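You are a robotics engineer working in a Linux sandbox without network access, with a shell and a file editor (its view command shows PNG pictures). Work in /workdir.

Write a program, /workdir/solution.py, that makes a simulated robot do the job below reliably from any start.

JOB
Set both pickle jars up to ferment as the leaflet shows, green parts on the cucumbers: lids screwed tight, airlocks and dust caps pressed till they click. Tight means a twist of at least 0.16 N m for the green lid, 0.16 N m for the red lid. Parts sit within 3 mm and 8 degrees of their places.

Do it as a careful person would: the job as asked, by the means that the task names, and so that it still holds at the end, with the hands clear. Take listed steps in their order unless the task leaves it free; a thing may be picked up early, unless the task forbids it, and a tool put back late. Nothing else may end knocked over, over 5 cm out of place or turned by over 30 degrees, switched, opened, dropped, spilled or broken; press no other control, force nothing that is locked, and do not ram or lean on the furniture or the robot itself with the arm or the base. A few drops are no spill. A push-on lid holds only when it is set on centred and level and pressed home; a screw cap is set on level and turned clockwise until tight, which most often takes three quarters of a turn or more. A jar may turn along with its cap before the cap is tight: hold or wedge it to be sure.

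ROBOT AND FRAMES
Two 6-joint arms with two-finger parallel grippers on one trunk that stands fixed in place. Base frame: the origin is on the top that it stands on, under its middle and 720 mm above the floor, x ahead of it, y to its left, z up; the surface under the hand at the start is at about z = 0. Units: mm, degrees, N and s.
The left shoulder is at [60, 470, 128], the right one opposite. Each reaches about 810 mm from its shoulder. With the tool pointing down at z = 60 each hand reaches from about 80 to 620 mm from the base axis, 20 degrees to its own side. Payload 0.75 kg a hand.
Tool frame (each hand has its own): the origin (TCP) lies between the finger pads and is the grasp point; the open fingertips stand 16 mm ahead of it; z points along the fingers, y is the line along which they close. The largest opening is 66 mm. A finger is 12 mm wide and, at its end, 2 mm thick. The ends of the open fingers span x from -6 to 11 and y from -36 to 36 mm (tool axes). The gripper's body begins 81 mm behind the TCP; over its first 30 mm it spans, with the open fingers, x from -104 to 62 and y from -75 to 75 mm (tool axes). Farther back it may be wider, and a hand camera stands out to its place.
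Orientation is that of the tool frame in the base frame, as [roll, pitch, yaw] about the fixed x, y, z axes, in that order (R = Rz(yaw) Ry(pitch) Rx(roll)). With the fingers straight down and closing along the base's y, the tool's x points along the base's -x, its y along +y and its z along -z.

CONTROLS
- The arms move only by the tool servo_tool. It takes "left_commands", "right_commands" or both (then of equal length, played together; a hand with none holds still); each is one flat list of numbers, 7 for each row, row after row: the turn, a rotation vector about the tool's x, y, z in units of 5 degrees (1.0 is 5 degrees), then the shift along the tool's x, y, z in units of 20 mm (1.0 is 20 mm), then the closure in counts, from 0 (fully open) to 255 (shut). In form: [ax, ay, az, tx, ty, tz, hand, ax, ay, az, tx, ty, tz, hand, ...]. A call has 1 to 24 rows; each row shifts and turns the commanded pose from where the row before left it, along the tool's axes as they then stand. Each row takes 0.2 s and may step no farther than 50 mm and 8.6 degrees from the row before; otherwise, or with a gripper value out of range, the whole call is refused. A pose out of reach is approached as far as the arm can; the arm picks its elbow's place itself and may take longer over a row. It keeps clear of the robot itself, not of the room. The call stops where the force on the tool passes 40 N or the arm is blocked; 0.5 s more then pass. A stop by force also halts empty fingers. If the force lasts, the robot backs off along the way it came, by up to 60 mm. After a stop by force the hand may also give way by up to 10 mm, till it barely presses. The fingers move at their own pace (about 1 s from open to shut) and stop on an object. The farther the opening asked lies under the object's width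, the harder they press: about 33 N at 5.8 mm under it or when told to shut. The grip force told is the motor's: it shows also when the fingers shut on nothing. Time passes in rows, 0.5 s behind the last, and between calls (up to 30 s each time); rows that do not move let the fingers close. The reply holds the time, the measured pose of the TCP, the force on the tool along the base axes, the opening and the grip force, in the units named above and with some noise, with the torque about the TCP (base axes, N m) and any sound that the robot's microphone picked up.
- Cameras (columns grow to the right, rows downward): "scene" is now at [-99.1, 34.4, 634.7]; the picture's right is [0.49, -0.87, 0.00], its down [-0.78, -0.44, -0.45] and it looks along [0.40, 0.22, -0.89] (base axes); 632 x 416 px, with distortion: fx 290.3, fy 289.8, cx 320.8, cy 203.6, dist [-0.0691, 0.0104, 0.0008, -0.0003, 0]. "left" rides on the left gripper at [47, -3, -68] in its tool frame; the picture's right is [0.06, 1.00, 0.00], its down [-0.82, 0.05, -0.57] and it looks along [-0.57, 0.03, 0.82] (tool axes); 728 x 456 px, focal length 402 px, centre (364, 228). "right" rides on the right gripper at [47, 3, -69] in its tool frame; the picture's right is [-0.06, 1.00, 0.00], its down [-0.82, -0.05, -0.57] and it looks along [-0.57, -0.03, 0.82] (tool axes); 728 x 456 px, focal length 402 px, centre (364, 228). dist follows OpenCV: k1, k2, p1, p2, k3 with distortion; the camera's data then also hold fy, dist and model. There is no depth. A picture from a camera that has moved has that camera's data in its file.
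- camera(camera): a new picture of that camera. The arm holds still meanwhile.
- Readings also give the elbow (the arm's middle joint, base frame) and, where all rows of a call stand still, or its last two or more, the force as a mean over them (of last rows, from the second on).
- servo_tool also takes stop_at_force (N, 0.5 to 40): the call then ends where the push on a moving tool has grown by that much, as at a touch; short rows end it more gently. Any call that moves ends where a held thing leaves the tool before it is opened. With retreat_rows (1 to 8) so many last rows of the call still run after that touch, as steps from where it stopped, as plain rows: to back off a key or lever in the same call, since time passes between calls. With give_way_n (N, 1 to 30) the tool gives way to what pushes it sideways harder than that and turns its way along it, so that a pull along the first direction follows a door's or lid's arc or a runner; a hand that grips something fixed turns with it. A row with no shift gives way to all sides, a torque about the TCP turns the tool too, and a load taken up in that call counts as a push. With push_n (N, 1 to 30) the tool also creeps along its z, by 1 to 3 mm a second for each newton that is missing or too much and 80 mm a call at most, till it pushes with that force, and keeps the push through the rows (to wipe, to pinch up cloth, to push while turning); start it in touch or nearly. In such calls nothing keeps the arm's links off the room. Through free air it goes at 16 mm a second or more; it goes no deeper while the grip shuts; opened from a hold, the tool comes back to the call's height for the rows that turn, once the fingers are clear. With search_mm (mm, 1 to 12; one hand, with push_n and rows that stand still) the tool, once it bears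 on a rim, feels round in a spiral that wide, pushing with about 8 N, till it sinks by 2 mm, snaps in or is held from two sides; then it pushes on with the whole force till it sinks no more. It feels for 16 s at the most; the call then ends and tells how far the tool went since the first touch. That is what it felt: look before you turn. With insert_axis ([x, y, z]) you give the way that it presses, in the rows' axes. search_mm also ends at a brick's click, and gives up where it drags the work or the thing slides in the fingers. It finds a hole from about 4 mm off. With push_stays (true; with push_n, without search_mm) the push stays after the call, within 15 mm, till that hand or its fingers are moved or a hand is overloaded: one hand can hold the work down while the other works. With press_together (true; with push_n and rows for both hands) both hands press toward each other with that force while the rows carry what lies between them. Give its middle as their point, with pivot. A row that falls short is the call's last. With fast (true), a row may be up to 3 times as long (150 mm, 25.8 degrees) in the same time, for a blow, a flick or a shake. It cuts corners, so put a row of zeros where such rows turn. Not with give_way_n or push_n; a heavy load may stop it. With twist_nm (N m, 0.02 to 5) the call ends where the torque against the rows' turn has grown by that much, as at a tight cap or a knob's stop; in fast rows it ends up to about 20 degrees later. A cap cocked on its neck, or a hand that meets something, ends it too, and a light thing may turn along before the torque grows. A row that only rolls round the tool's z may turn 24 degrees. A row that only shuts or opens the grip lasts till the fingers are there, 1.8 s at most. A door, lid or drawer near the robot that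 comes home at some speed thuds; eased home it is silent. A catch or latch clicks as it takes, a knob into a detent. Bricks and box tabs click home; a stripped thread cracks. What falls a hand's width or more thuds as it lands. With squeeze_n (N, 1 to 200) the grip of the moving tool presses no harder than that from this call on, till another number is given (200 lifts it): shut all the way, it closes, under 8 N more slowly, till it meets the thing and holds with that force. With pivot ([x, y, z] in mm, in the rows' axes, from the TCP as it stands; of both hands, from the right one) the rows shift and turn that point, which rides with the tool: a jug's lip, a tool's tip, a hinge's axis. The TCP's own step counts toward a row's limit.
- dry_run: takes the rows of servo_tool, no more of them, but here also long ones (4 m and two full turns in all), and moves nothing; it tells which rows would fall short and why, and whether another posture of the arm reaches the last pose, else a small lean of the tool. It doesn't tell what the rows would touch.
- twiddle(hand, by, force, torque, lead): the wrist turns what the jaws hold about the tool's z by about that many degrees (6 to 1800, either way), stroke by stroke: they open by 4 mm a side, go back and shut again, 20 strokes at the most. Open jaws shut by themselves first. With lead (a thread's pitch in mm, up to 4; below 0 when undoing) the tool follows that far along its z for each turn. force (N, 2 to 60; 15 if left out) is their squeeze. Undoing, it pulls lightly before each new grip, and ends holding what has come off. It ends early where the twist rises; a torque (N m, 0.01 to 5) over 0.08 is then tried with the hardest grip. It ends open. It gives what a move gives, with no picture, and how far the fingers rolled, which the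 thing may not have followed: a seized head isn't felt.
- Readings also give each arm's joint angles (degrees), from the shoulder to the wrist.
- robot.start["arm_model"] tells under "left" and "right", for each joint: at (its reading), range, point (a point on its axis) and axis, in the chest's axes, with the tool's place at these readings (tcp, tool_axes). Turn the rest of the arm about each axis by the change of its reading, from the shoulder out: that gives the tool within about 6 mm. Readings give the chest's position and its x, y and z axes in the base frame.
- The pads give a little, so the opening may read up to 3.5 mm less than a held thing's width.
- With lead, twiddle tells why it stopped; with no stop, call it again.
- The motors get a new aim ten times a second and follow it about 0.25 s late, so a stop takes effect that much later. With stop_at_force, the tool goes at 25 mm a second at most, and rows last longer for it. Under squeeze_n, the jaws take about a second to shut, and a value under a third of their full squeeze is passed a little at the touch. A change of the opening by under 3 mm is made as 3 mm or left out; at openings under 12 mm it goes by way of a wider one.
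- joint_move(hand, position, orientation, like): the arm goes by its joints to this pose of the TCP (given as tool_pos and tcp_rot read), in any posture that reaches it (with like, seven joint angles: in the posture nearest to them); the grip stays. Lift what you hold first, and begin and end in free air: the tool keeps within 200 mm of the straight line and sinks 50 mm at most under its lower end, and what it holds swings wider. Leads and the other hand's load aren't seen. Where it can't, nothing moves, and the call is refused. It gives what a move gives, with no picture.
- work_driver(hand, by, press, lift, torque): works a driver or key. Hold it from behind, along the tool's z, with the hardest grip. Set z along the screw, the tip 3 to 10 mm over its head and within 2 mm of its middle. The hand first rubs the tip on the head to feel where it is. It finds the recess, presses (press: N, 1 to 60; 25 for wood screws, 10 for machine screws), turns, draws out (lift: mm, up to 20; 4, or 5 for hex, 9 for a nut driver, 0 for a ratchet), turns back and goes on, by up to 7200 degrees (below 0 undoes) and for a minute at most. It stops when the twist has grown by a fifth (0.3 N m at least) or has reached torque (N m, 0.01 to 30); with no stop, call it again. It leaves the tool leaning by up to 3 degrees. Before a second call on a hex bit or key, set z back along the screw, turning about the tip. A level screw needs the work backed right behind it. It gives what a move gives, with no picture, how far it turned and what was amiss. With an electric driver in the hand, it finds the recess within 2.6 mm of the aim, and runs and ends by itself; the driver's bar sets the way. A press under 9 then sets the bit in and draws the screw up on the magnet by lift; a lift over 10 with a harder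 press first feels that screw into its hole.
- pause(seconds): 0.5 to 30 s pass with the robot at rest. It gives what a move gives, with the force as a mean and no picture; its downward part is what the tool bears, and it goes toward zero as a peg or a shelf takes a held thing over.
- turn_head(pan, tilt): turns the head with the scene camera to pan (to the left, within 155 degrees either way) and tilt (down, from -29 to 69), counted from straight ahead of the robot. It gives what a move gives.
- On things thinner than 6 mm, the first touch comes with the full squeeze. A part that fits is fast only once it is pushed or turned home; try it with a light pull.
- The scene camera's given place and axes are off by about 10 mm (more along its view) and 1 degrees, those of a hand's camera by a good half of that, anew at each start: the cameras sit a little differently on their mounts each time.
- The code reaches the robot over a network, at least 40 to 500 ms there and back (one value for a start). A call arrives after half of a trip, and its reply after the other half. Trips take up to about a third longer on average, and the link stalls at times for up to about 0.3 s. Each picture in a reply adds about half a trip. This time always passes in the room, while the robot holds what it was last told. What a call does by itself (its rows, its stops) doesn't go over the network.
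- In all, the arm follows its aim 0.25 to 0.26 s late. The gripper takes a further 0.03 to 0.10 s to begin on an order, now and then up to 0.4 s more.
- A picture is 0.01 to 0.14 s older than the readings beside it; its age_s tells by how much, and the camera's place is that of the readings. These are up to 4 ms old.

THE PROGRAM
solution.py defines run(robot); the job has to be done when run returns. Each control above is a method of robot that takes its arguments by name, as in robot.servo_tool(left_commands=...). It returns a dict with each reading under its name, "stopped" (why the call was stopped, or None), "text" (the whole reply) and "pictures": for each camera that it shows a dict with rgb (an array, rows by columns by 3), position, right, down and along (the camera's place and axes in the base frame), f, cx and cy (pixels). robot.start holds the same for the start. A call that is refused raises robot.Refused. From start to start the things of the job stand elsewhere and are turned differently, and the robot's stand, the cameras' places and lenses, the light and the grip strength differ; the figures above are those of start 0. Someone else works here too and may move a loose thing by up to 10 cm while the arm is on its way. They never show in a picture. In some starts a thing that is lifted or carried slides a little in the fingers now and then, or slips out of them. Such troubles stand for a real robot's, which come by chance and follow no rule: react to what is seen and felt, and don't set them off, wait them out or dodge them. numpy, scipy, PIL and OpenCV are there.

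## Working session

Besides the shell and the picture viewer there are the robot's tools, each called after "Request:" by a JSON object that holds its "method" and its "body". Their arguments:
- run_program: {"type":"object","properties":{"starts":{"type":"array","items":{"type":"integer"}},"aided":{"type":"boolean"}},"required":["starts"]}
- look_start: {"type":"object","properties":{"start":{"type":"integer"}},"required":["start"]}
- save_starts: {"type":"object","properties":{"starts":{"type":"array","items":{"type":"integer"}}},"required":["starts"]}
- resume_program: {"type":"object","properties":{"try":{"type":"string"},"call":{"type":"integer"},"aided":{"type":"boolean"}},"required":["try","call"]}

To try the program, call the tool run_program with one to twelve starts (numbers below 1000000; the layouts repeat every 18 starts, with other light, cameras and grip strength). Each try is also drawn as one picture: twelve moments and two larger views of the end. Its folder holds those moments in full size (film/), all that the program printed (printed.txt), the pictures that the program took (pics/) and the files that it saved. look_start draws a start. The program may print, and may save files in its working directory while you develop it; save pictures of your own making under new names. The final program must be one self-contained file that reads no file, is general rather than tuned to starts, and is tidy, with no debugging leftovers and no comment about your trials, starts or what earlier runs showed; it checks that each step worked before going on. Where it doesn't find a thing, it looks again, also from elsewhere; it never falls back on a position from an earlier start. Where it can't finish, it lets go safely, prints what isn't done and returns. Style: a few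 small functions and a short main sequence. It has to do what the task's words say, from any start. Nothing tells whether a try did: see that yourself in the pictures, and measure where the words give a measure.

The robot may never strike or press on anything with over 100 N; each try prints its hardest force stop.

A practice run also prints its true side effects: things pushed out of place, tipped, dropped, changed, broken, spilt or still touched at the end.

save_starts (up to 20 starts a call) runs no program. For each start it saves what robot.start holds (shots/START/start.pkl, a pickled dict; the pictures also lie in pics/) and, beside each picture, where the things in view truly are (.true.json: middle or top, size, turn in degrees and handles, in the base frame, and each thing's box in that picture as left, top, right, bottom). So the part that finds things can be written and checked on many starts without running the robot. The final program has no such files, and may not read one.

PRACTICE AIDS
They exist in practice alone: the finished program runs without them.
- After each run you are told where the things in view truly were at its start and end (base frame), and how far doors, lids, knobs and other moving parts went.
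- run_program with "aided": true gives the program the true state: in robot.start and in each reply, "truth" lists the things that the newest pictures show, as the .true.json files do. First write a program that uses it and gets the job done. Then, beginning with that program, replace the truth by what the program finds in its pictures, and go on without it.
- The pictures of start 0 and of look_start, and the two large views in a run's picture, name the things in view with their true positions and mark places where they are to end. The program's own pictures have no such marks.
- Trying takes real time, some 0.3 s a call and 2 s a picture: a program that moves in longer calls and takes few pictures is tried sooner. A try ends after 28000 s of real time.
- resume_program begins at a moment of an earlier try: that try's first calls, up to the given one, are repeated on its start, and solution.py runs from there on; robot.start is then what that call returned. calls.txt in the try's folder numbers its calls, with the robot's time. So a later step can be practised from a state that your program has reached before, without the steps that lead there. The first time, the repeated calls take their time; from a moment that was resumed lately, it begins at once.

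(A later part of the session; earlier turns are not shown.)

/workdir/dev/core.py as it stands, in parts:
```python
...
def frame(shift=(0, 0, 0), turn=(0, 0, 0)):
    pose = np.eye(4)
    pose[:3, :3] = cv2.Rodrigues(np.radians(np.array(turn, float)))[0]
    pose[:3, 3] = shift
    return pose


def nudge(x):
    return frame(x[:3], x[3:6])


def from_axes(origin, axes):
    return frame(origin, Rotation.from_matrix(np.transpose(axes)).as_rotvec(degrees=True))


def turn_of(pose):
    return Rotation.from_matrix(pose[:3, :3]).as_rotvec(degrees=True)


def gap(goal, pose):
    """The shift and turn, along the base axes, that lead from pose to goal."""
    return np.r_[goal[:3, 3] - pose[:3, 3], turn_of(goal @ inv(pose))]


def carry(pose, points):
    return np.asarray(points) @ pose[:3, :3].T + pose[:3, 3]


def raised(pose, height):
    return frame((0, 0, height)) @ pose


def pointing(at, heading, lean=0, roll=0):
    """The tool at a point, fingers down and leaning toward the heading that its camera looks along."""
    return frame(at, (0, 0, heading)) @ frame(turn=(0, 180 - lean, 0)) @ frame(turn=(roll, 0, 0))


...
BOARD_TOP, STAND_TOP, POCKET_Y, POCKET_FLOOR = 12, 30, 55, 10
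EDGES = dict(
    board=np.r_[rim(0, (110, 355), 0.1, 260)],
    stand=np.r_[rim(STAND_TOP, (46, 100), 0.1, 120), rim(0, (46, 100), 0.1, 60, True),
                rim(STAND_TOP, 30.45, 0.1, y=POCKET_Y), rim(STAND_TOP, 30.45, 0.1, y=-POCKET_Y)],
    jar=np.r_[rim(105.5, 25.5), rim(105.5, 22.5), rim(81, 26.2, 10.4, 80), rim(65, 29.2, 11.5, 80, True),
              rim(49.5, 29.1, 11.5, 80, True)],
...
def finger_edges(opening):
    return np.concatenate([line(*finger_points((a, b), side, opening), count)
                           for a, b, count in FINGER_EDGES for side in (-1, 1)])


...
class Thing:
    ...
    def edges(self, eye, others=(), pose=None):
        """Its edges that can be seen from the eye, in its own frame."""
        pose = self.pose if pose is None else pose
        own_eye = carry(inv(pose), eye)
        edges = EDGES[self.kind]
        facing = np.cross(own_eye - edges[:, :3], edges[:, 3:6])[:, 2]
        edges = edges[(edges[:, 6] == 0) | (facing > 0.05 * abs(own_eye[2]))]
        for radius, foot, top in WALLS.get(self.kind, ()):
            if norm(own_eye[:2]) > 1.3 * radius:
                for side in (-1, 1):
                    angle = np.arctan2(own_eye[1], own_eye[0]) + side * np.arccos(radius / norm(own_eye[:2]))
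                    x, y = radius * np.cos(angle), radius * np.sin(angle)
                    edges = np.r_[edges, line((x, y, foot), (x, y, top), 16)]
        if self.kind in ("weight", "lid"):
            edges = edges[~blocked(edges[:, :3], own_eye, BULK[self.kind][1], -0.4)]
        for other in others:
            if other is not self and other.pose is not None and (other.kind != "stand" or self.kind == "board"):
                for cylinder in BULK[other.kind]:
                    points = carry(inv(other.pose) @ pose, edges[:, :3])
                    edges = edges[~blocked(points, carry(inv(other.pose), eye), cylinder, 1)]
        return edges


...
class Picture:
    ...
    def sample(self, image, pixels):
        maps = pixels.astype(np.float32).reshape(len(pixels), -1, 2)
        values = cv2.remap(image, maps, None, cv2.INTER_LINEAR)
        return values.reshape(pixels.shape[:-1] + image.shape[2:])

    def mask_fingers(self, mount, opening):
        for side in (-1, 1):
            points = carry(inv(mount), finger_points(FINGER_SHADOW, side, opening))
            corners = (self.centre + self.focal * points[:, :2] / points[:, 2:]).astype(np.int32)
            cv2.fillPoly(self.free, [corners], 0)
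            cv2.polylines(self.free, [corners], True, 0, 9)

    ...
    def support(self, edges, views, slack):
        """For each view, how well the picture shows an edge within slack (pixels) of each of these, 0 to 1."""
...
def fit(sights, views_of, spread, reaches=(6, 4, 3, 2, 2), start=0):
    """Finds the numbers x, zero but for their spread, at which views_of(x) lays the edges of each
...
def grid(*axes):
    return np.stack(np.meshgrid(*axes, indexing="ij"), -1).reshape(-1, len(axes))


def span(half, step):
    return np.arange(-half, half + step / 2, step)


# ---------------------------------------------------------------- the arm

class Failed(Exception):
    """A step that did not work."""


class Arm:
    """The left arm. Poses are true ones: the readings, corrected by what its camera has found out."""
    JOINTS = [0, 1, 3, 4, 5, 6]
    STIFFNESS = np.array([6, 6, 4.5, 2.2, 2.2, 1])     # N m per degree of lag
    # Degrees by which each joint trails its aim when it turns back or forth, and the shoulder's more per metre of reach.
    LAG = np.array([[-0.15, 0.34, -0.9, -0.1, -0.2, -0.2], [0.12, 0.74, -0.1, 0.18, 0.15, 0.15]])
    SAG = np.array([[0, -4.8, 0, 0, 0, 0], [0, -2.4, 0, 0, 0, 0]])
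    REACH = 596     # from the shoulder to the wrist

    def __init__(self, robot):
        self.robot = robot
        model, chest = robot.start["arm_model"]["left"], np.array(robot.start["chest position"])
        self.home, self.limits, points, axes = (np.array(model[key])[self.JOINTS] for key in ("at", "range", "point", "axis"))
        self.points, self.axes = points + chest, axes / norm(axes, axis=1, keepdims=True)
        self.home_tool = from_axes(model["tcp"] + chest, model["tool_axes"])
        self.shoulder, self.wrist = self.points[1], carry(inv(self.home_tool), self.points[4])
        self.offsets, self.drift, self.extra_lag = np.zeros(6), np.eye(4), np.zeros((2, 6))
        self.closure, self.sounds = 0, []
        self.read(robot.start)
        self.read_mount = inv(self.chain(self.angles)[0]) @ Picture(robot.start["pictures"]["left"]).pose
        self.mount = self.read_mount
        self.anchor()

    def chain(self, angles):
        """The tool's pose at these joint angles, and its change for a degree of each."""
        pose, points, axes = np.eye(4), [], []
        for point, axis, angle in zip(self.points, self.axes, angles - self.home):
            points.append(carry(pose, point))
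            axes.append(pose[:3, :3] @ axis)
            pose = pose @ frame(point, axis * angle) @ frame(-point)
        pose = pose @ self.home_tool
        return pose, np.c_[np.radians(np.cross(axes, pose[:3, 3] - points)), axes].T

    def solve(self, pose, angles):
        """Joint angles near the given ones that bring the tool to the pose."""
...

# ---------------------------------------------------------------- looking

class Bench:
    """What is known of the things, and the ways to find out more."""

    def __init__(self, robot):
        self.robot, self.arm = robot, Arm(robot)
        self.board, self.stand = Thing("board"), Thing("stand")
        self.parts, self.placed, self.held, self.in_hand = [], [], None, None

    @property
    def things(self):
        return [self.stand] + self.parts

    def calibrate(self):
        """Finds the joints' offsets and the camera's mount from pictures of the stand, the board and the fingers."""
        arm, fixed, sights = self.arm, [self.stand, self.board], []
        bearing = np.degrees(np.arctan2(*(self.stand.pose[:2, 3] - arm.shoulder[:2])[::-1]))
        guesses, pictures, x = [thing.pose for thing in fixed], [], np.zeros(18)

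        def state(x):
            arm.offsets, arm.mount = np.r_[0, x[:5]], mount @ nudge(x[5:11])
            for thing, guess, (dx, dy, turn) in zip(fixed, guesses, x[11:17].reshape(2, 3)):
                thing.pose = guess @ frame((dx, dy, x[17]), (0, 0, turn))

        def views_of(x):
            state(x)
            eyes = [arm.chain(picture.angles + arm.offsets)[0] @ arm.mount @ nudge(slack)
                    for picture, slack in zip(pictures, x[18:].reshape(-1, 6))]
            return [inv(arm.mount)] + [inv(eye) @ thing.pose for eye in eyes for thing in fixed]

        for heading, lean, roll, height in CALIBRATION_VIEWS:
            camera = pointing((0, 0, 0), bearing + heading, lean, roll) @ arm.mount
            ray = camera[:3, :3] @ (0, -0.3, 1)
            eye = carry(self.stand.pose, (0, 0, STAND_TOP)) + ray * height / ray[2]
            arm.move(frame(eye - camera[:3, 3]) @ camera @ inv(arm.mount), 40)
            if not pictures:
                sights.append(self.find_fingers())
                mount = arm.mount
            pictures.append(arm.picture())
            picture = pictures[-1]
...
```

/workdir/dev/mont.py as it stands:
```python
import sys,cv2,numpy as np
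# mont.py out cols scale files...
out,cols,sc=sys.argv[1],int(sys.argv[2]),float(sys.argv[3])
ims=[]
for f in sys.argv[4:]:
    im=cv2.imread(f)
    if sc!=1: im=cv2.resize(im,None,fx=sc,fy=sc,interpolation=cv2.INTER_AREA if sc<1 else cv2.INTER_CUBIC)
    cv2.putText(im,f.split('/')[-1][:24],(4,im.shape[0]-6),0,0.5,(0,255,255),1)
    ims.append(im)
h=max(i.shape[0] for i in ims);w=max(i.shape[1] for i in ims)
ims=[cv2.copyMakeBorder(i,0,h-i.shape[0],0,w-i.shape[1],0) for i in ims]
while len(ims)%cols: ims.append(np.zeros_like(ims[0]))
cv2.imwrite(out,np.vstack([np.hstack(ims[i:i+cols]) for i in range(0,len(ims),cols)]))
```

```bash
cd /workdir
cat > dev/det.py <<'E'
from core import *
class Plan:
    """Pictures laid flat on level planes over a patch of the table."""
    def __init__(self, pictures, centre, half, step):
        self.pictures, self.step, self.cache = pictures, step, {}
        x, y = span(half[0], step), span(half[1], step)
        self.points = carry(centre, grid(x, y, [0])).reshape(len(x), len(y), 3)
        self.centre = centre
    def layers(self, z):
        if z not in self.cache:
            total = 0
            for picture in self.pictures:
                points = carry(inv(picture.pose), self.points + (0, 0, z))
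                pixels = picture.pixels(points)
                blur = 0.4 * self.step * picture.focal[0] / np.median(norm(points, axis=2))
                colour = picture.sample(cv2.GaussianBlur(picture.image, (0, 0), blur), pixels)
                free = cv2.erode(picture.sample(picture.free, pixels), np.ones((3, 3)))
                dx, dy = np.gradient(colour, axis=(0, 1))
                power = (dx * dx + dy * dy).sum(2) + 25
                total = total + free[..., None] * np.dstack([(dx * dx - dy * dy).sum(2) / power, 2 * (dx * dy).sum(2) / power, np.ones_like(power), colour / (colour.sum(2, keepdims=True) + 20)])
            self.cache[z] = (total / (total[..., 2:3] + 0.5)).astype(np.float32)
        return self.cache[z]
    def outline(self, kind, turn=0):
        edges, score = EDGES[kind][EDGES[kind][:, 6] == 0], 0
        points, tangents = (carry(frame(turn=(0, 0, turn)), edges[:, k:k + 3]) for k in (0, 3))
        cells = np.round(points[:, :2] / self.step).astype(int)
        half = abs(cells).max(0)
        angle = 2 * np.arctan2(tangents[:, 1], tangents[:, 0])
        for z in set(edges[:, 2]):
            for k, wave in enumerate((np.cos(angle), np.sin(angle))):
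                kernel = np.zeros(2 * half + 1, np.float32)
                np.add.at(kernel, tuple((cells + half).T), -wave * (edges[:, 2] == z) / len(edges))
                score = score + cv2.filter2D(self.layers(z)[..., k], -1, kernel, borderType=cv2.BORDER_CONSTANT)
        return score
    def best(self, kind, turns):
        scores = np.array([self.outline(kind, turn) for turn in turns])
        k, i, j = np.unravel_index(scores.argmax(), scores.shape)
        return frame(self.points[i, j], turn_of(self.centre) + (0, 0, turns[k])), scores
E
cat > dev/t1.py <<'E'
import pickle,time
from det import *
from dbg import *
for s in range(18):
    st=pickle.load(open(f'../shots/{s}/start.pkl','rb')); pic=Picture(st['pictures']['scene']); t0=time.time()
    plan=Plan([pic],frame((330,100,12)),(300,600),3)
    stand,sc=plan.best('stand',np.arange(-90,90,4)); m=sc.max(0); second=m[norm(plan.points-stand[:3,3],axis=2)>70].max()
    plan=Plan([pic],frame(stand[:3,3]),(450,600),5)
    board,sb=plan.best('board',np.arange(-90,90,1.5)); mb=sb.max(0); second2=mb[norm(plan.points-board[:3,3],axis=2)>40].max()
    print(s,stand[:3,3],turn_of(stand)[2].round(),round(m.max(),2),round(second,2),'|',board[:3,3],turn_of(board)[2].round(),round(mb.max(),2),round(second2,2),round(time.time()-t0,1))
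E
cd dev; python3 t1.py
```

```text
0 [336. 202.  12.] -2.0 0.51 0.28 | [306. 197.  12.] -2.0 0.44 0.4 1.2
1 [321. 199.  12.] -2.0 0.54 0.28 | [291. 199.  12.] 0.0 0.61 0.42 1.2
2 [321. 187.  12.] 2.0 0.54 0.29 | [291. 187.  12.] 0.0 0.58 0.39 1.1
3 [315. 172.  12.] -2.0 0.53 0.27 | [285. 172.  12.] 0.0 0.59 0.43 1.1
4 [336. 190.  12.] -2.0 0.54 0.28 | [306. 195.  12.] 0.0 0.61 0.42 1.1
5 [342. 184.  12.] 2.0 0.53 0.29 | [312. 184.  12.] 0.0 0.53 0.42 1.2
6 [312. 178.  12.] 2.0 0.55 0.29 | [282. 168.  12.] 0.0 0.57 0.4 1.1
7 [333. 196.  12.] -2.0 0.49 0.29 | [303. 191.  12.] 0.0 0.5 0.41 1.1
8 [318. 187.  12.] 2.0 0.54 0.29 | [288. 187.  12.] 0.0 0.6 0.42 1.2
9 [324. 196.  12.] 2.0 0.54 0.29 | [294. 201.  12.] 0.0 0.59 0.41 1.1
10 [342. 181.  12.] 2.0 0.53 0.28 | [312. 181.  12.] 0.0 0.59 0.41 1.1
11 [342. 187.  12.] -2.0 0.5 0.29 | [312. 177.  12.] 0.0 0.46 0.39 1.1
12 [345. 208.  12.] 2.0 0.53 0.29 | [320. 213.  12.] 0.0 0.55 0.41 1.1
13 [339. 175.  12.] 2.0 0.54 0.29 | [309. 165.  12.] 0.0 0.55 0.4 1.1
14 [330. 193.  12.] 2.0 0.56 0.28 | [300. 193.  12.] 2.0 0.6 0.42 1.1
15 [333. 184.  12.] 2.0 0.53 0.31 | [303. 179.  12.] 0.0 0.56 0.4 1.1
16 [321. 169.  12.] 2.0 0.52 0.3 | [291. 169.  12.] 0.0 0.59 0.42 1.1
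17 [327. 169.  12.] -2.0 0.52 0.29 | [297. 169.  12.] 0.0 0.57 0.4 1.1
```

```bash
cd /workdir; cp dev/core.py dev/core_old.py; python3 - <<'E'
s=open('dev/core_old.py').read()
head=s[:s.index('# ---------------------------------------------------------------- the arm')]
plan='''class Plan:
    """Pictures laid flat on level planes above a grid of places, to search all of these at once."""

    def __init__(self, pictures, places):
        self.pictures, self.places, self.layers = pictures, places, {}
        self.step = norm(places[1, 0, :2] - places[0, 0, :2])

    def layer(self, z):
        """At this height over each place: how the edges run (two numbers), and the shares of red, green and blue."""
        if z not in self.layers:
            total = 0
            for picture in self.pictures:
                points = carry(inv(picture.pose), self.places + (0, 0, z))
                pixels = picture.pixels(points)
                blur = 0.4 * self.step * picture.focal[0] / np.median(norm(points, axis=2))
                colour = picture.sample(cv2.GaussianBlur(picture.image, (0, 0), blur), pixels)
                free = cv2.erode(picture.sample(picture.free, pixels), np.ones((3, 3)))
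                dx, dy = np.gradient(colour, axis=(0, 1))
                power = (dx * dx + dy * dy).sum(2) + 25
                total = total + free[..., None] * np.dstack([
                    (dy * dy - dx * dx).sum(2) / power, -2 * (dx * dy).sum(2) / power,
                    (colour + 5) / (colour + 5).sum(2, keepdims=True), np.ones_like(power)])
            self.layers[z] = (total[..., :5] / (total[..., 5:] + [0.5, 0.5, 1e-6, 1e-6, 1e-6])).astype(np.float32)
        return self.layers[z]

    def outline(self, kind, turn):
        """For each place, how well the pictures show the upper edges of such a thing standing there."""
        edges, score = EDGES[kind][EDGES[kind][:, 6] == 0], 0
        points, tangents = (carry(frame(turn=(0, 0, turn)), edges[:, k:k + 3]) for k in (0, 3))
        cells = np.round(points[:, :2] / self.step).astype(int)
        half, angle = abs(cells).max(0), 2 * np.arctan2(tangents[:, 1], tangents[:, 0])
        for z in set(edges[:, 2]):
            for k, wave in enumerate((np.cos(angle), np.sin(angle))):
                kernel = np.zeros(2 * half + 1, np.float32)
                np.add.at(kernel, tuple((cells + half).T), wave * (edges[:, 2] == z) / len(edges))
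                score = score + cv2.filter2D(self.layer(z)[..., k], -1, kernel, borderType=cv2.BORDER_CONSTANT)
        return score

    def best(self, kind, turns, bonus=0):
        scores = np.array([self.outline(kind, turn) + bonus for turn in turns])
        k, i, j = np.unravel_index(scores.argmax(), scores.shape)
        return frame(self.places[i, j], (0, 0, turns[k]))


def patch(centre, half, step):
    x, y = span(half[0], step), span(half[1], step)
    return (centre + grid(x, y, [0])).reshape(len(x), len(y), 3)


'''
arm='''# ---------------------------------------------------------------- the arm

class Failed(Exception):
    """A step that did not work."""


class Arm:
    """The left arm. Poses are true ones: the readings, corrected by what its camera has found out."""
    JOINTS = [0, 1, 3, 4, 5, 6]
    STIFFNESS = np.array([6, 6, 4.5, 2.2, 2.2, 1])              # N m for a degree of lag
    FRICTION = np.array([0.17, 0.45, 0.42, 0.18, 0.2, 0.25])    # degrees of lag at which a joint slips
    REACH = 596                                                 # from the shoulder to the wrist

    def __init__(self, robot):
        self.robot = robot
        model, chest = robot.start["arm_model"]["left"], np.array(robot.start["chest position"])
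        self.home, self.limits, points, axes = (np.array(model[key])[self.JOINTS] for key in ("at", "range", "point", "axis"))
        self.points, self.axes = points + chest, axes / norm(axes, axis=1, keepdims=True)
        self.home_tool = from_axes(model["tcp"] + chest, model["tool_axes"])
        self.shoulder, self.wrist = self.points[1], carry(inv(self.home_tool), self.points[4])
        self.offsets, self.closure, self.sounds = np.zeros(6), 0, ""
        self.read(robot.start)
        self.mount = self.read_mount = inv(self.chain(self.angles)[0]) @ Picture(robot.start["pictures"]["left"]).pose
        self.anchor()

    def chain(self, angles):
        """The tool's pose at these joint angles, and its change for a degree of each."""
        pose, points, axes = np.eye(4), [], []
        for point, axis, angle in zip(self.points, self.axes, angles - self.home):
            points.append(carry(pose, point))
            axes.append(pose[:3, :3] @ axis)
            pose = pose @ frame(point, axis * angle) @ frame(-point)
        pose = pose @ self.home_tool
        return pose, np.c_[np.radians(np.cross(axes, pose[:3, 3] - points)), axes].T

    def solve(self, pose, angles):
        """Joint angles near the given ones that bring the tool to the pose."""
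        for _ in range(60):
            now, slopes = self.chain(angles)
            step = np.linalg.lstsq(slopes, gap(pose, now), rcond=None)[0]
            angles = angles + step / max(1, abs(step).max() / 20)
            if abs(step).max() < 1e-3:
                return np.r_[angles[:5], wrap(angles[5])]
        raise Failed("a pose is out of reach")

    def read(self, reply):
        turn = Rotation.from_euler("xyz", reply["left_tcp_rot"], degrees=True).as_rotvec(degrees=True)
        self.angles = self.solve(frame(reply["left_tool_pos"], turn), np.array(reply["left_joint angles"])[self.JOINTS])
        self.opening, self.twist = reply["left_width"], reply["left_ft_torque"][2]
        self.push = reply.get("left_mean force", reply["left_ft_force"])[2]
        self.sounds += reply.get("heard", "")
        self.reply = reply  # DEBUG
        if "heard" in reply: log("      HEARD", reply["heard"])  # DEBUG

    def anchor(self):
        """Makes the commanded pose a known one; for free air."""
        self.aim = self.angles + self.sag(self.angles)
        pose = self.chain(self.aim)[0]
        self.read(self.robot.joint_move(
            hand="left", position=pose[:3, 3].tolist(), like=np.insert(self.aim, 2, 0).tolist(),
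            orientation=Rotation.from_matrix(pose[:3, :3]).as_euler("xyz", degrees=True).tolist()))

    @property
    def pose(self):
        return self.chain(self.angles + self.offsets)[0]

    def angles_for(self, pose):
        return self.solve(pose, self.angles + self.offsets) - self.offsets

    def sag(self, angles):
        """Degrees by which each joint trails its aim under the arm's own weight."""
        reach = norm((carry(self.chain(angles)[0], self.wrist) - self.shoulder)[:2])
        return np.array([0, 0.6 - 0.0036 * reach, -0.5, 0, 0, 0])

    def bearing(self, point):
        x, y = point[:2] - self.shoulder[:2]
        return np.degrees(np.arctan2(y, x))

    def headroom(self, pose):
        """How far the tool could rise from this pose; below zero where it is out of reach."""
        x, y, z = carry(pose, self.wrist) - self.shoulder
        room = self.REACH ** 2 - x * x - y * y
        return np.sqrt(room) - z if room > 0 else -self.REACH

    def reaches(self, pose):
        return self.headroom(pose) > 0 and (abs(self.angles_for(pose) - self.limits.mean(1)) < np.ptp(self.limits, axis=1) / 2 - 6).all()

    def send(self, aims, pace=30, rest=0):
        """Takes the commanded pose through those of these joint angles, on straight lines at pace mm a row."""
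        rows = []
        for aim in aims:
            start, end = self.chain(self.aim)[0], self.chain(aim)[0]
            turn, shift = turn_of(inv(start) @ end), end[:3, 3] - start[:3, 3]
            count = int(max(norm(shift) / pace, norm(turn) / 8.3)) + 1
            rows += [[*turn / count / 5, *shift @ (start @ frame(turn=turn * k / count))[:3, :3] / count / 20, self.closure]
                     for k in range(count)]
            self.aim = aim
        rows += [[0] * 6 + [self.closure]] * rest
        for first in range(0, len(rows), 24):
            reply = self.robot.servo_tool(left_commands=np.ravel(rows[first:first + 24]).tolist())
            self.read(reply)
            if reply["stopped"] or "out of reach" in reply["text"]:
                log("      STOP", reply["stopped"], reply["text"][-400:])  # DEBUG
                self.anchor()
                raise Failed(reply["stopped"] or "a pose is out of reach")

    def move(self, goal, pace=30, rest=0, force=0):
        """Moves straight to a goal nearby, aiming past it by what friction and weight hold each joint back,
        and by what it takes to push straight down with that force."""
        wanted = self.angles_for(goal)
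        way = np.sign(wanted - self.angles) * (abs(wanted - self.angles) > 0.05)
        lag = np.clip(self.aim - self.angles - self.sag(self.angles), -self.FRICTION - 0.2, self.FRICTION + 0.2)
        lag = np.where(way, way * (0.5 * np.maximum(way * lag, 0.6 * self.FRICTION) + 0.45 * self.FRICTION), lag)
        if force:
            torques = -force * np.degrees(self.chain(wanted)[1][2]) / 1000
            lag = torques / self.STIFFNESS + np.clip(torques, -self.FRICTION, self.FRICTION)
        self.send([wanted + self.sag(wanted) + lag], pace, rest)

    def settle(self, goal, within, tip=(0, 0, 0)):
        """Moves until the tip, a point in the tool's frame, is at its place."""
        for tries in range(9):
            miss = gap(goal @ frame(tip), self.pose @ frame(tip))
            if max(norm(miss[:2]), abs(miss[2]) / 2, norm(miss[3:]) - 0.4) < within * (1 + tries / 10):
                break
            self.move(goal, 10)
        log("   settle", tries, miss.round(2))  # DEBUG

    def path(self, goal):
        """Joint angles and poses on the way to the goal by which the joints turn evenly."""
        start, end = self.angles + self.offsets, self.angles_for(goal) + self.offsets
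        steps = np.linspace(start, end, int((abs(end - start) / [4, 4, 4, 7, 7, 7]).max()) + 2)
        return [(angles, self.chain(angles)[0]) for angles in steps]

    def travel(self, goal, level):
        """Goes up to the level, as far as the arm reaches, across, and down to the goal."""
        aims = []
        for angles, pose in self.path(goal):
            angles = self.solve(raised(pose, min(max(level - pose[2, 3], 0), self.headroom(pose))), angles)
            aims.append(angles - self.offsets + self.sag(angles))
        self.send(aims, 40)
        self.move(goal)

    def grip(self, opening):
        self.closure = round(255 * (1 - min(opening, 66) / 66))
        self.send([], rest=2)

    def picture(self):
        reply = self.robot.camera(camera="left")
        self.sounds += reply.get("heard", "")
        picture = Picture(reply["pictures"]["left"])
        self.angles = picture.angles = self.solve(picture.pose @ inv(self.read_mount), self.angles)
        picture.pose = self.pose @ self.mount
        picture.mask_fingers(self.mount, self.opening)
        picture.truth = reply.get("truth")  # DEBUG
        return picture


'''
bench='''# ---------------------------------------------------------------- looking

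# Views of the stand that tell the joints' offsets apart: heading from the arm's bearing, lean, roll, camera height.
CALIBRATION_VIEWS = [(30, 0, 0, 320), (-50, 10, 8, 290), (-50, -12, -8, 260), (40, 15, -8, 250), (100, -10, 8, 280)]


class Bench:
    """What is known of the things, and the ways to find out more."""

    def __init__(self, robot):
        self.robot, self.arm = robot, Arm(robot)
        self.board, self.stand = Thing("board"), Thing("stand")
        self.parts, self.placed, self.held, self.in_hand = [], [], None, None

    def viewpoint(self, point, height, heading, lean=0, roll=0):
        """The tool's pose at which its camera, that high above the point, sees it just over the fingers."""
        camera = pointing((0, 0, 0), heading, lean, roll) @ self.arm.mount
        ray = camera[:3, :3] @ (0, -0.3, 1)
        return frame(point + ray * height / ray[2] - camera[:3, 3]) @ camera @ inv(self.arm.mount)

    def find_stand(self, scene):
        """Finds the stand and the board under it in a picture of the scene camera."""
        middle = (330, 100, BOARD_TOP)
        for thing, half, step, turn in ((self.stand, (300, 600), 3, 4), (self.board, (450, 600), 5, 1.5)):
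            thing.pose = Plan([scene], patch(middle, half, step)).best(thing.kind, span(90, turn))
            middle = thing.pose[:3, 3]
            match = self.measure(thing, [scene], shifts(10, 2, turn=2), (3, 3, 0.01, 0.01, 0.01, 2))
            if match < 0.4:
                raise Failed(f"the {thing.name} is not to be seen")

    def calibrate(self):
        """Finds the joints' offsets and the camera's mount from pictures of the stand, the board and the fingers."""
        arm, fixed, sights = self.arm, [self.stand, self.board], []
        guesses, pictures, x = [thing.pose for thing in fixed], [], np.zeros(18)

        def views_of(x):
            arm.offsets, arm.mount = np.r_[0, x[:5]], mount @ nudge(x[5:11])
            for thing, guess, (dx, dy, turn) in zip(fixed, guesses, x[11:17].reshape(2, 3)):
                thing.pose = guess @ frame((dx, dy, x[17]), (0, 0, turn))
            for picture, slack in zip(pictures, x[18:].reshape(-1, 6)):
                picture.pose = arm.chain(picture.angles + arm.offsets)[0] @ arm.mount @ nudge(slack)
            return [inv(arm.mount)] + [inv(picture.pose) @ thing.pose for picture in pictures for thing in fixed]

        for heading, lean, roll, height in CALIBRATION_VIEWS:
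            middle = carry(self.stand.pose, (0, 0, STAND_TOP))
            arm.travel(self.viewpoint(middle, height, arm.bearing(middle) + heading, lean, roll), 0)
            if not pictures:
                sights.append(self.find_fingers())
                mount = arm.mount
            pictures.append(arm.picture())
            new = [(pictures[-1], thing.edges(pictures[-1].pose[:3, 3], fixed)) for thing in fixed]
            x = np.r_[x, self.register(new, fixed, 8 if len(pictures) < 3 else 3)]
            sights += new
            spread = [1, 1, 3, 3, 3] + [1] * 3 + [0.5] * 3 + [20, 20, 3] * 2 + [0.5] + ([0.4] * 3 + [0.07] * 3) * len(pictures)
            x, matches = fit(sights, views_of, spread, (5, 8, 5, 3, 2), x)
            log("calib", x[:18].round(2), np.round(matches, 2))  # DEBUG
        log("slacks", abs(x[18:].reshape(-1, 6)).max(0).round(2))  # DEBUG
        if np.median(matches) < 0.5 or abs(x[18:]).max() > 1.5:
            raise Failed("the hand's camera could not be calibrated")
        return pictures

    def register(self, sights, things, wide):
        """The shift and turn of a picture's camera at which the things' edges fall on the picture's."""
        picture = sights[0][0]
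        trials = np.array([frame((0, 0, z), turn) for *turn, z in grid(span(wide, 0.5), span(wide, 0.5), span(6, 1.5), span(10, 10))])
        views = [inv(picture.pose) @ thing.pose for thing in things]
        score = sum(picture.support(edges[::4], inv(trials) @ view, 3).sum(1) for view, (_, edges) in zip(views, sights))
        best = trials[score.argmax()]
        x, _ = fit(sights, lambda x: [inv(best @ nudge(x)) @ view for view in views], [10] * 3 + [3] * 3, (8, 6, 4, 3))
        return gap(best @ nudge(x), np.eye(4))

    def find_fingers(self):
        """Finds where the camera sits on the hand."""
        arm, picture, edges = self.arm, self.arm.picture(), finger_edges(self.arm.opening)
        picture.free[2:-2, 2:-2] = 1
        trials = np.array([inv(arm.mount @ frame(shift)) for shift in grid(span(18, 1), span(18, 1), span(18, 3))])
        view = trials[picture.support(edges, trials, 5).mean(1).argmax()]
        x, match = fit([(picture, edges)], lambda x: [nudge(x) @ view], [4] * 3 + [1] * 3, (12, 8, 5, 3, 2))
        arm.mount = inv(nudge(x) @ view)
        log("mount", gap(inv(arm.read_mount) @ arm.mount, np.eye(4)).round(2), match)  # DEBUG
        return picture, edges

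    def measure(self, thing, pictures, trials, spread):
        """Corrects a thing's pose: the best of the trial changes, then a fit. Gives the share of its edges that match."""
        def sights(pose):
            return [(picture, thing.edges(picture.pose[:3, 3], [self.held], pose)) for picture in pictures]

        trials = thing.pose @ trials
        score = sum(picture.support(edges, inv(picture.pose) @ trials, 2).sum(1) for picture, edges in sights(thing.pose))
        best = trials[score.argmax()]
        x, matches = fit(sights(best), lambda x: [inv(picture.pose) @ best @ nudge(x) for picture in pictures], spread)
        log("   measure", thing.name, gap(best @ nudge(x), thing.pose).round(2), np.round(matches, 2))  # DEBUG
        thing.pose = best @ nudge(x)
        return max(matches)


def shifts(half, step, z=0, turn=0):
    """Trial changes of a standing thing's pose."""
    return np.array([frame(shift, (0, 0, angle)) for *shift, angle in
                     grid(span(half, step), span(half, step), span(z, 1.5), span(turn, max(turn / 2, 1)))])


def log(*a):  # DEBUG
    with open("dbg.txt", "a") as f:  # DEBUG
        print(*a, file=f)  # DEBUG
'''
head=head.replace("if other is not self and other.pose is not None and (other.kind != \"stand\" or self.kind == \"board\"):","if other not in (self, None):")
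head=head.replace('''def from_axes(''','''def wrap(angle, period=360):
    return (angle + period / 2) % period - period / 2


def from_axes(''')
open('dev/core.py','w').write(head+plan+arm+bench)
E
cat > solution.py <<'E'
import sys; sys.path.insert(0,'/workdir/dev')
from core import *
import pickle
np.set_printoptions(suppress=True, linewidth=200, precision=2)
def run(robot):
    b=Bench(robot); arm=b.arm
    b.find_stand(Picture(robot.start['pictures']['scene']))
    pics=b.calibrate()
    for y,head in ((-250,-35),(-120,0),(120,0),(250,45),(270,90),(-270,-75)):
        p=b.board.pose[:3,3]+(-20,y,0)
        for lean in (-15,0,15):
            g=b.viewpoint(p,320,head,lean)
            if arm.reaches(g) and norm(g[:2,3]-arm.shoulder[:2])>200: break
        log(y,head,lean,g[:3,3])
        arm.travel(g,0); pics.append(arm.picture())
    b.robot=arm.robot=None
    for p in pics: p.image=None
    pickle.dump((b,pics),open('survey.pkl','wb'))
E
```

```text
(no output)
```

Request:
{"method": "run_program", "body": {"starts": [1,5,8,14]}}

```text
start 1: the program ran to its end; ended at 61 s after 36 calls; force stops 0; side effects: none; picture: runs/019_start1/film.png
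truly, at the start (base frame, mm): cucumber jar middle [320.0, 365.0, 65.0], turned -90.0 degrees; pickle weight middle [225.0, 255.0, 24.0], turned -90.0 degrees; airlock float middle [220.0, 503.0, 29.0], turned -90.0 degrees; onion jar middle [320.0, 5.0, 65.0], turned -90.0 degrees; pickle weight middle [225.0, 115.0, 24.0], turned -90.0 degrees; airlock float middle [220.0, -133.0, 29.0], turned -90.0 degrees; green lid middle [226.0, 345.0, 24.0], turned -90.0 degrees; green airlock middle [295.0, 460.0, 51.0], turned -90.0 degrees; green dust cap middle [220.0, 433.0, 18.0], turned -90.0 degrees; red lid middle [226.0, 25.0, 24.0], turned -90.0 degrees; red airlock middle [295.0, -90.0, 51.0], turned -90.0 degrees; red dust cap middle [220.0, -63.0, 18.0], turned -90.0 degrees; teal gym shorts middle [409.0, -324.0, 34.0], its own corners (two of the hem, then the upper outer ends) [[363.0, -314.0, 1.0], [372.0, -443.0, 1.0], [476.0, -442.0, 5.0], [502.0, -294.0, 2.0]], the middle of its top edge [429.0, -400.0, 1.0], 18% lying open; jar stand middle [330.0, 185.0, 27.0], turned -90.0 degrees; pickling board middle [300.0, 185.0, 11.0], turned -90.0 degrees; pickling leaflet middle [543.0, 540.0, 133.0], turned -91.0 degrees
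truly, at the end (base frame, mm): cucumber jar middle [320.0, 365.0, 65.0], turned -90.0 degrees; pickle weight middle [225.0, 255.0, 24.0], turned -90.0 degrees; airlock float middle [220.0, 503.0, 29.0], turned -90.0 degrees; onion jar middle [320.0, 5.0, 65.0], turned -90.0 degrees; pickle weight middle [225.0, 115.0, 24.0], turned -90.0 degrees; airlock float middle [220.0, -133.0, 29.0], turned -90.0 degrees; green lid middle [226.0, 345.0, 24.0], turned -90.0 degrees; green airlock middle [295.0, 460.0, 51.0], turned -90.0 degrees; green dust cap middle [220.0, 433.0, 18.0], turned -90.0 degrees; red lid middle [226.0, 25.0, 24.0], turned -90.0 degrees; red airlock middle [295.0, -90.0, 51.0], turned -90.0 degrees; red dust cap middle [220.0, -63.0, 18.0], turned -90.0 degrees; teal gym shorts middle [409.0, -324.0, 34.0], its own corners (two of the hem, then the upper outer ends) [[363.0, -314.0, 1.0], [372.0, -443.0, 1.0], [476.0, -442.0, 5.0], [502.0, -294.0, 2.0]], the middle of its top edge [429.0, -400.0, 1.0], 18% lying open; jar stand middle [330.0, 185.0, 27.0], turned -90.0 degrees; pickling board middle [300.0, 185.0, 11.0], turned -90.0 degrees

start 5: the program ran to its end; ended at 61 s after 36 calls; force stops 0; side effects: none; picture: runs/019_start5/film.png
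truly, at the start (base frame, mm): cucumber jar middle [320.0, 365.0, 65.0], turned -90.0 degrees; pickle weight middle [225.0, 255.0, 24.0], turned -90.0 degrees; airlock float middle [220.0, 503.0, 29.0], turned -90.0 degrees; onion jar middle [320.0, 5.0, 65.0], turned -90.0 degrees; pickle weight middle [225.0, 115.0, 24.0], turned -90.0 degrees; airlock float middle [220.0, -133.0, 29.0], turned -90.0 degrees; green lid middle [226.0, 345.0, 24.0], turned -90.0 degrees; green airlock middle [295.0, 460.0, 51.0], turned -90.0 degrees; green dust cap middle [220.0, 433.0, 18.0], turned -90.0 degrees; red lid middle [226.0, 25.0, 24.0], turned -90.0 degrees; red airlock middle [295.0, -90.0, 51.0], turned -90.0 degrees; red dust cap middle [220.0, -63.0, 18.0], turned -90.0 degrees; teal gym shorts middle [409.0, -324.0, 34.0], its own corners (two of the hem, then the upper outer ends) [[363.0, -314.0, 1.0], [372.0, -443.0, 1.0], [476.0, -442.0, 5.0], [502.0, -294.0, 2.0]], the middle of its top edge [429.0, -400.0, 1.0], 18% lying open; jar stand middle [330.0, 185.0, 27.0], turned -90.0 degrees; pickling board middle [300.0, 185.0, 11.0], turned -90.0 degrees; pickling leaflet middle [602.0, 459.0, 133.0], turned -87.0 degrees
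truly, at the end (base frame, mm): cucumber jar middle [320.0, 365.0, 65.0], turned -90.0 degrees; pickle weight middle [225.0, 255.0, 24.0], turned -90.0 degrees; airlock float middle [220.0, 503.0, 29.0], turned -90.0 degrees; onion jar middle [320.0, 5.0, 65.0], turned -90.0 degrees; pickle weight middle [225.0, 115.0, 24.0], turned -90.0 degrees; airlock float middle [220.0, -133.0, 29.0], turned -90.0 degrees; green lid middle [226.0, 345.0, 24.0], turned -90.0 degrees; green airlock middle [295.0, 460.0, 51.0], turned -90.0 degrees; green dust cap middle [220.0, 433.0, 18.0], turned -90.0 degrees; red lid middle [226.0, 25.0, 24.0], turned -90.0 degrees; red airlock middle [295.0, -90.0, 51.0], turned -90.0 degrees; red dust cap middle [220.0, -63.0, 18.0], turned -90.0 degrees; teal gym shorts middle [409.0, -324.0, 34.0], its own corners (two of the hem, then the upper outer ends) [[363.0, -314.0, 1.0], [372.0, -443.0, 1.0], [476.0, -442.0, 5.0], [502.0, -294.0, 2.0]], the middle of its top edge [429.0, -400.0, 1.0], 18% lying open; jar stand middle [330.0, 185.0, 27.0], turned -90.0 degrees; pickling board middle [300.0, 185.0, 11.0], turned -90.0 degrees

start 8: the program ran to its end; ended at 68 s after 36 calls; force stops 0; side effects: none; picture: runs/019_start8/film.png
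truly, at the start (base frame, mm): cucumber jar middle [320.0, 365.0, 65.0], turned -90.0 degrees; pickle weight middle [225.0, 255.0, 24.0], turned -90.0 degrees; airlock float middle [220.0, 503.0, 29.0], turned -90.0 degrees; onion jar middle [320.0, 5.0, 65.0], turned -90.0 degrees; pickle weight middle [225.0, 115.0, 24.0], turned -90.0 degrees; airlock float middle [220.0, -133.0, 29.0], turned -90.0 degrees; green lid middle [226.0, 345.0, 24.0], turned -90.0 degrees; green airlock middle [295.0, 460.0, 51.0], turned -90.0 degrees; green dust cap middle [220.0, 433.0, 18.0], turned -90.0 degrees; red lid middle [226.0, 25.0, 24.0], turned -90.0 degrees; red airlock middle [295.0, -90.0, 51.0], turned -90.0 degrees; red dust cap middle [220.0, -63.0, 18.0], turned -90.0 degrees; teal gym shorts middle [409.0, -324.0, 34.0], its own corners (two of the hem, then the upper outer ends) [[363.0, -314.0, 1.0], [372.0, -443.0, 1.0], [476.0, -442.0, 5.0], [502.0, -294.0, 2.0]], the middle of its top edge [429.0, -400.0, 1.0], 18% lying open; pickling leaflet middle [576.0, 518.0, 133.0], turned -92.0 degrees; jar stand middle [330.0, 185.0, 27.0], turned -90.0 degrees; pickling board middle [300.0, 185.0, 11.0], turned -90.0 degrees
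truly, at the end (base frame, mm): cucumber jar middle [320.0, 365.0, 65.0], turned -90.0 degrees; pickle weight middle [225.0, 255.0, 24.0], turned -90.0 degrees; airlock float middle [220.0, 503.0, 29.0], turned -90.0 degrees; onion jar middle [320.0, 5.0, 65.0], turned -90.0 degrees; pickle weight middle [225.0, 115.0, 24.0], turned -90.0 degrees; airlock float middle [220.0, -133.0, 29.0], turned -90.0 degrees; green lid middle [226.0, 345.0, 24.0], turned -90.0 degrees; green airlock middle [295.0, 460.0, 51.0], turned -90.0 degrees; green dust cap middle [220.0, 433.0, 18.0], turned -90.0 degrees; red lid middle [226.0, 25.0, 24.0], turned -90.0 degrees; red airlock middle [295.0, -90.0, 51.0], turned -90.0 degrees; red dust cap middle [220.0, -63.0, 18.0], turned -90.0 degrees; teal gym shorts middle [409.0, -324.0, 34.0], its own corners (two of the hem, then the upper outer ends) [[363.0, -314.0, 1.0], [372.0, -443.0, 1.0], [476.0, -442.0, 5.0], [502.0, -294.0, 2.0]], the middle of its top edge [429.0, -400.0, 1.0], 18% lying open; jar stand middle [330.0, 185.0, 27.0], turned -90.0 degrees; pickling board middle [300.0, 185.0, 11.0], turned -90.0 degrees

start 14: the program ran to its end; ended at 60 s after 35 calls; force stops 0; side effects: none; picture: runs/019_start14/film.png
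truly, at the start (base frame, mm): cucumber jar middle [320.0, 365.0, 65.0], turned -90.0 degrees; pickle weight middle [225.0, 255.0, 24.0], turned -90.0 degrees; airlock float middle [220.0, 503.0, 29.0], turned -90.0 degrees; onion jar middle [320.0, 5.0, 65.0], turned -90.0 degrees; pickle weight middle [225.0, 115.0, 24.0], turned -90.0 degrees; airlock float middle [220.0, -133.0, 29.0], turned -90.0 degrees; green lid middle [226.0, 345.0, 24.0], turned -90.0 degrees; green airlock middle [295.0, 460.0, 51.0], turned -90.0 degrees; green dust cap middle [220.0, 433.0, 18.0], turned -90.0 degrees; red lid middle [226.0, 25.0, 24.0], turned -90.0 degrees; red airlock middle [295.0, -90.0, 51.0], turned -90.0 degrees; red dust cap middle [220.0, -63.0, 18.0], turned -90.0 degrees; teal gym shorts middle [409.0, -324.0, 34.0], its own corners (two of the hem, then the upper outer ends) [[363.0, -314.0, 1.0], [372.0, -443.0, 1.0], [476.0, -442.0, 5.0], [502.0, -294.0, 2.0]], the middle of its top edge [429.0, -400.0, 1.0], 18% lying open; jar stand middle [330.0, 185.0, 27.0], turned -90.0 degrees; pickling board middle [300.0, 185.0, 11.0], turned -90.0 degrees; pickling leaflet middle [581.0, 518.0, 133.0], turned -89.0 degrees
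truly, at the end (base frame, mm): cucumber jar middle [320.0, 365.0, 65.0], turned -90.0 degrees; pickle weight middle [225.0, 255.0, 24.0], turned -90.0 degrees; airlock float middle [220.0, 503.0, 29.0], turned -90.0 degrees; onion jar middle [320.0, 5.0, 65.0], turned -90.0 degrees; pickle weight middle [225.0, 115.0, 24.0], turned -90.0 degrees; airlock float middle [220.0, -133.0, 29.0], turned -90.0 degrees; green lid middle [226.0, 345.0, 24.0], turned -90.0 degrees; green airlock middle [295.0, 460.0, 51.0], turned -90.0 degrees; green dust cap middle [220.0, 433.0, 18.0], turned -90.0 degrees; red lid middle [226.0, 25.0, 24.0], turned -90.0 degrees; red airlock middle [295.0, -90.0, 51.0], turned -90.0 degrees; red dust cap middle [220.0, -63.0, 18.0], turned -90.0 degrees; teal gym shorts middle [409.0, -324.0, 34.0], its own corners (two of the hem, then the upper outer ends) [[363.0, -314.0, 1.0], [372.0, -443.0, 1.0], [476.0, -442.0, 5.0], [502.0, -294.0, 2.0]], the middle of its top edge [429.0, -400.0, 1.0], 18% lying open; jar stand middle [330.0, 185.0, 27.0], turned -90.0 degrees; pickling board middle [300.0, 185.0, 11.0], turned -90.0 degrees
```

```bash
cd /workdir; for d in runs/019*; do echo $d; grep -v calib $d/dbg.txt | cut -c1-200;  grep calib $d/dbg.txt | tail -1; done; python3 dev/mont.py /tmp/m.jpg 4 0.6 $(ls runs/019_start1/pics/*left.png | tail -11)
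```

```text
runs/019_start1
   measure stand [ 1.7  -0.91  0.   -0.    0.    1.63] [0.96]
   measure board [ 1.22  1.51  0.    0.    0.   -0.3 ] [0.97]
mount [ 1.84  4.87 -9.45  0.44  0.99 -0.52] [np.float64(0.9861111111111112)]
slacks [0.12 0.11 0.16 0.04 0.03 0.05]
-250 -35 15 [153.69   1.32 269.16]
-120 0 -15 [285.21  50.6  244.17]
120 0 -15 [285.21 290.6  244.17]
250 45 -15 [288.65 430.41 244.17]
270 90 -15 [284.14 459.78 244.17]
-270 -75 15 [228.16  42.59 269.16]
calib [ -0.19   0.31   3.44  -0.76  -1.4    0.2    0.02  -0.01   0.    -0.11  -0.01   2.88 -19.15  -0.88   2.98 -20.84  -0.95  -0.3 ] [0.99 0.98 1.   0.97 0.95 0.89 1.   0.99 0.8  0.91 1.  ]
runs/019_start14
   measure stand [-0.43  0.31 -0.   -0.   -0.   -0.69] [0.93]
   measure board [-0.17  2.53 -0.   -0.    0.   -0.21] [0.88]
mount [-5.11 -2.63 -2.15 -0.11 -0.15 -0.22] [np.float64(0.9861111111111112)]
slacks [0.13 0.2  0.22 0.05 0.03 0.04]
-250 -35 15 [178.57  34.36 280.01]
-120 0 -15 [308.01  81.81 254.23]
120 0 -15 [308.01 321.81 254.23]
250 45 -15 [302.4  458.75 254.23]
270 90 -15 [293.52 479.69 254.23]
-270 -75 15 [261.42  70.29 280.01]
calib [ 0.18 -0.09 -5.13 -2.83  2.57  0.32  0.03 -0.01  0.02 -0.2  -0.02 17.83  5.67  0.79 17.06  2.6   0.81  0.23] [0.99 1.   1.   0.97 0.94 0.9  1.   0.98 0.67 0.95 0.98]
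runs/019_start5
   measure stand [ 2.09  1.49  0.    0.   -0.   -1.41] [0.94]
   measure board [-0.81 -4.96  0.   -0.   -0.    0.59] [0.61]
mount [-0.98 -0.4   1.5   0.33  0.43 -0.05] [np.float64(1.0)]
slacks [0.11 0.26 0.23 0.03 0.04 0.04]
-250 -35 15 [154.52  18.03 279.66]
-120 0 -15 [287.09  64.77 255.69]
120 0 -15 [287.09 304.77 255.69]
250 45 -15 [285.87 443.19 255.69]
270 90 -15 [279.04 468.28 255.69]
-270 -75 15 [234.78  57.47 279.66]
calib [ -0.3    0.74  -0.51   0.24   1.09   0.5    0.1   -0.08   0.05  -0.31  -0.04 -17.39   2.11  -0.42 -14.79   8.61  -0.4   -0.29] [1.   1.   1.   1.   0.97 0.89 1.   1.   0.8  0.95 0.99]
runs/019_start8
   measure stand [-0.75  0.72 -0.   -0.    0.   -1.48] [0.95]
   measure board [ 0.66  4.8  -0.    0.    0.    0.37] [0.84]
mount [ -5.59   6.08 -10.77  -0.6   -0.33  -0.24] [np.float64(0.9930555555555556)]
slacks [0.35 0.23 0.12 0.04 0.04 0.07]
-250 -35 15 [165.06  24.46 266.6 ]
-120 0 -15 [286.76  71.8  241.89]
120 0 -15 [286.76 311.8  241.89]
250 45 -15 [281.4  443.33 241.89]
270 90 -15 [276.53 460.61 241.89]
-270 -75 15 [249.27  59.11 266.6 ]
calib [ 0.3  -0.17 -0.19 -0.51 -2.33  0.3   0.29 -0.1   0.16 -0.17 -0.03 15.46 -1.69 -0.7  13.55 -5.79 -0.53 -0.17] [0.99 0.99 1.   0.96 0.94 0.88 1.   1.   0.74 0.95 0.97]
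```

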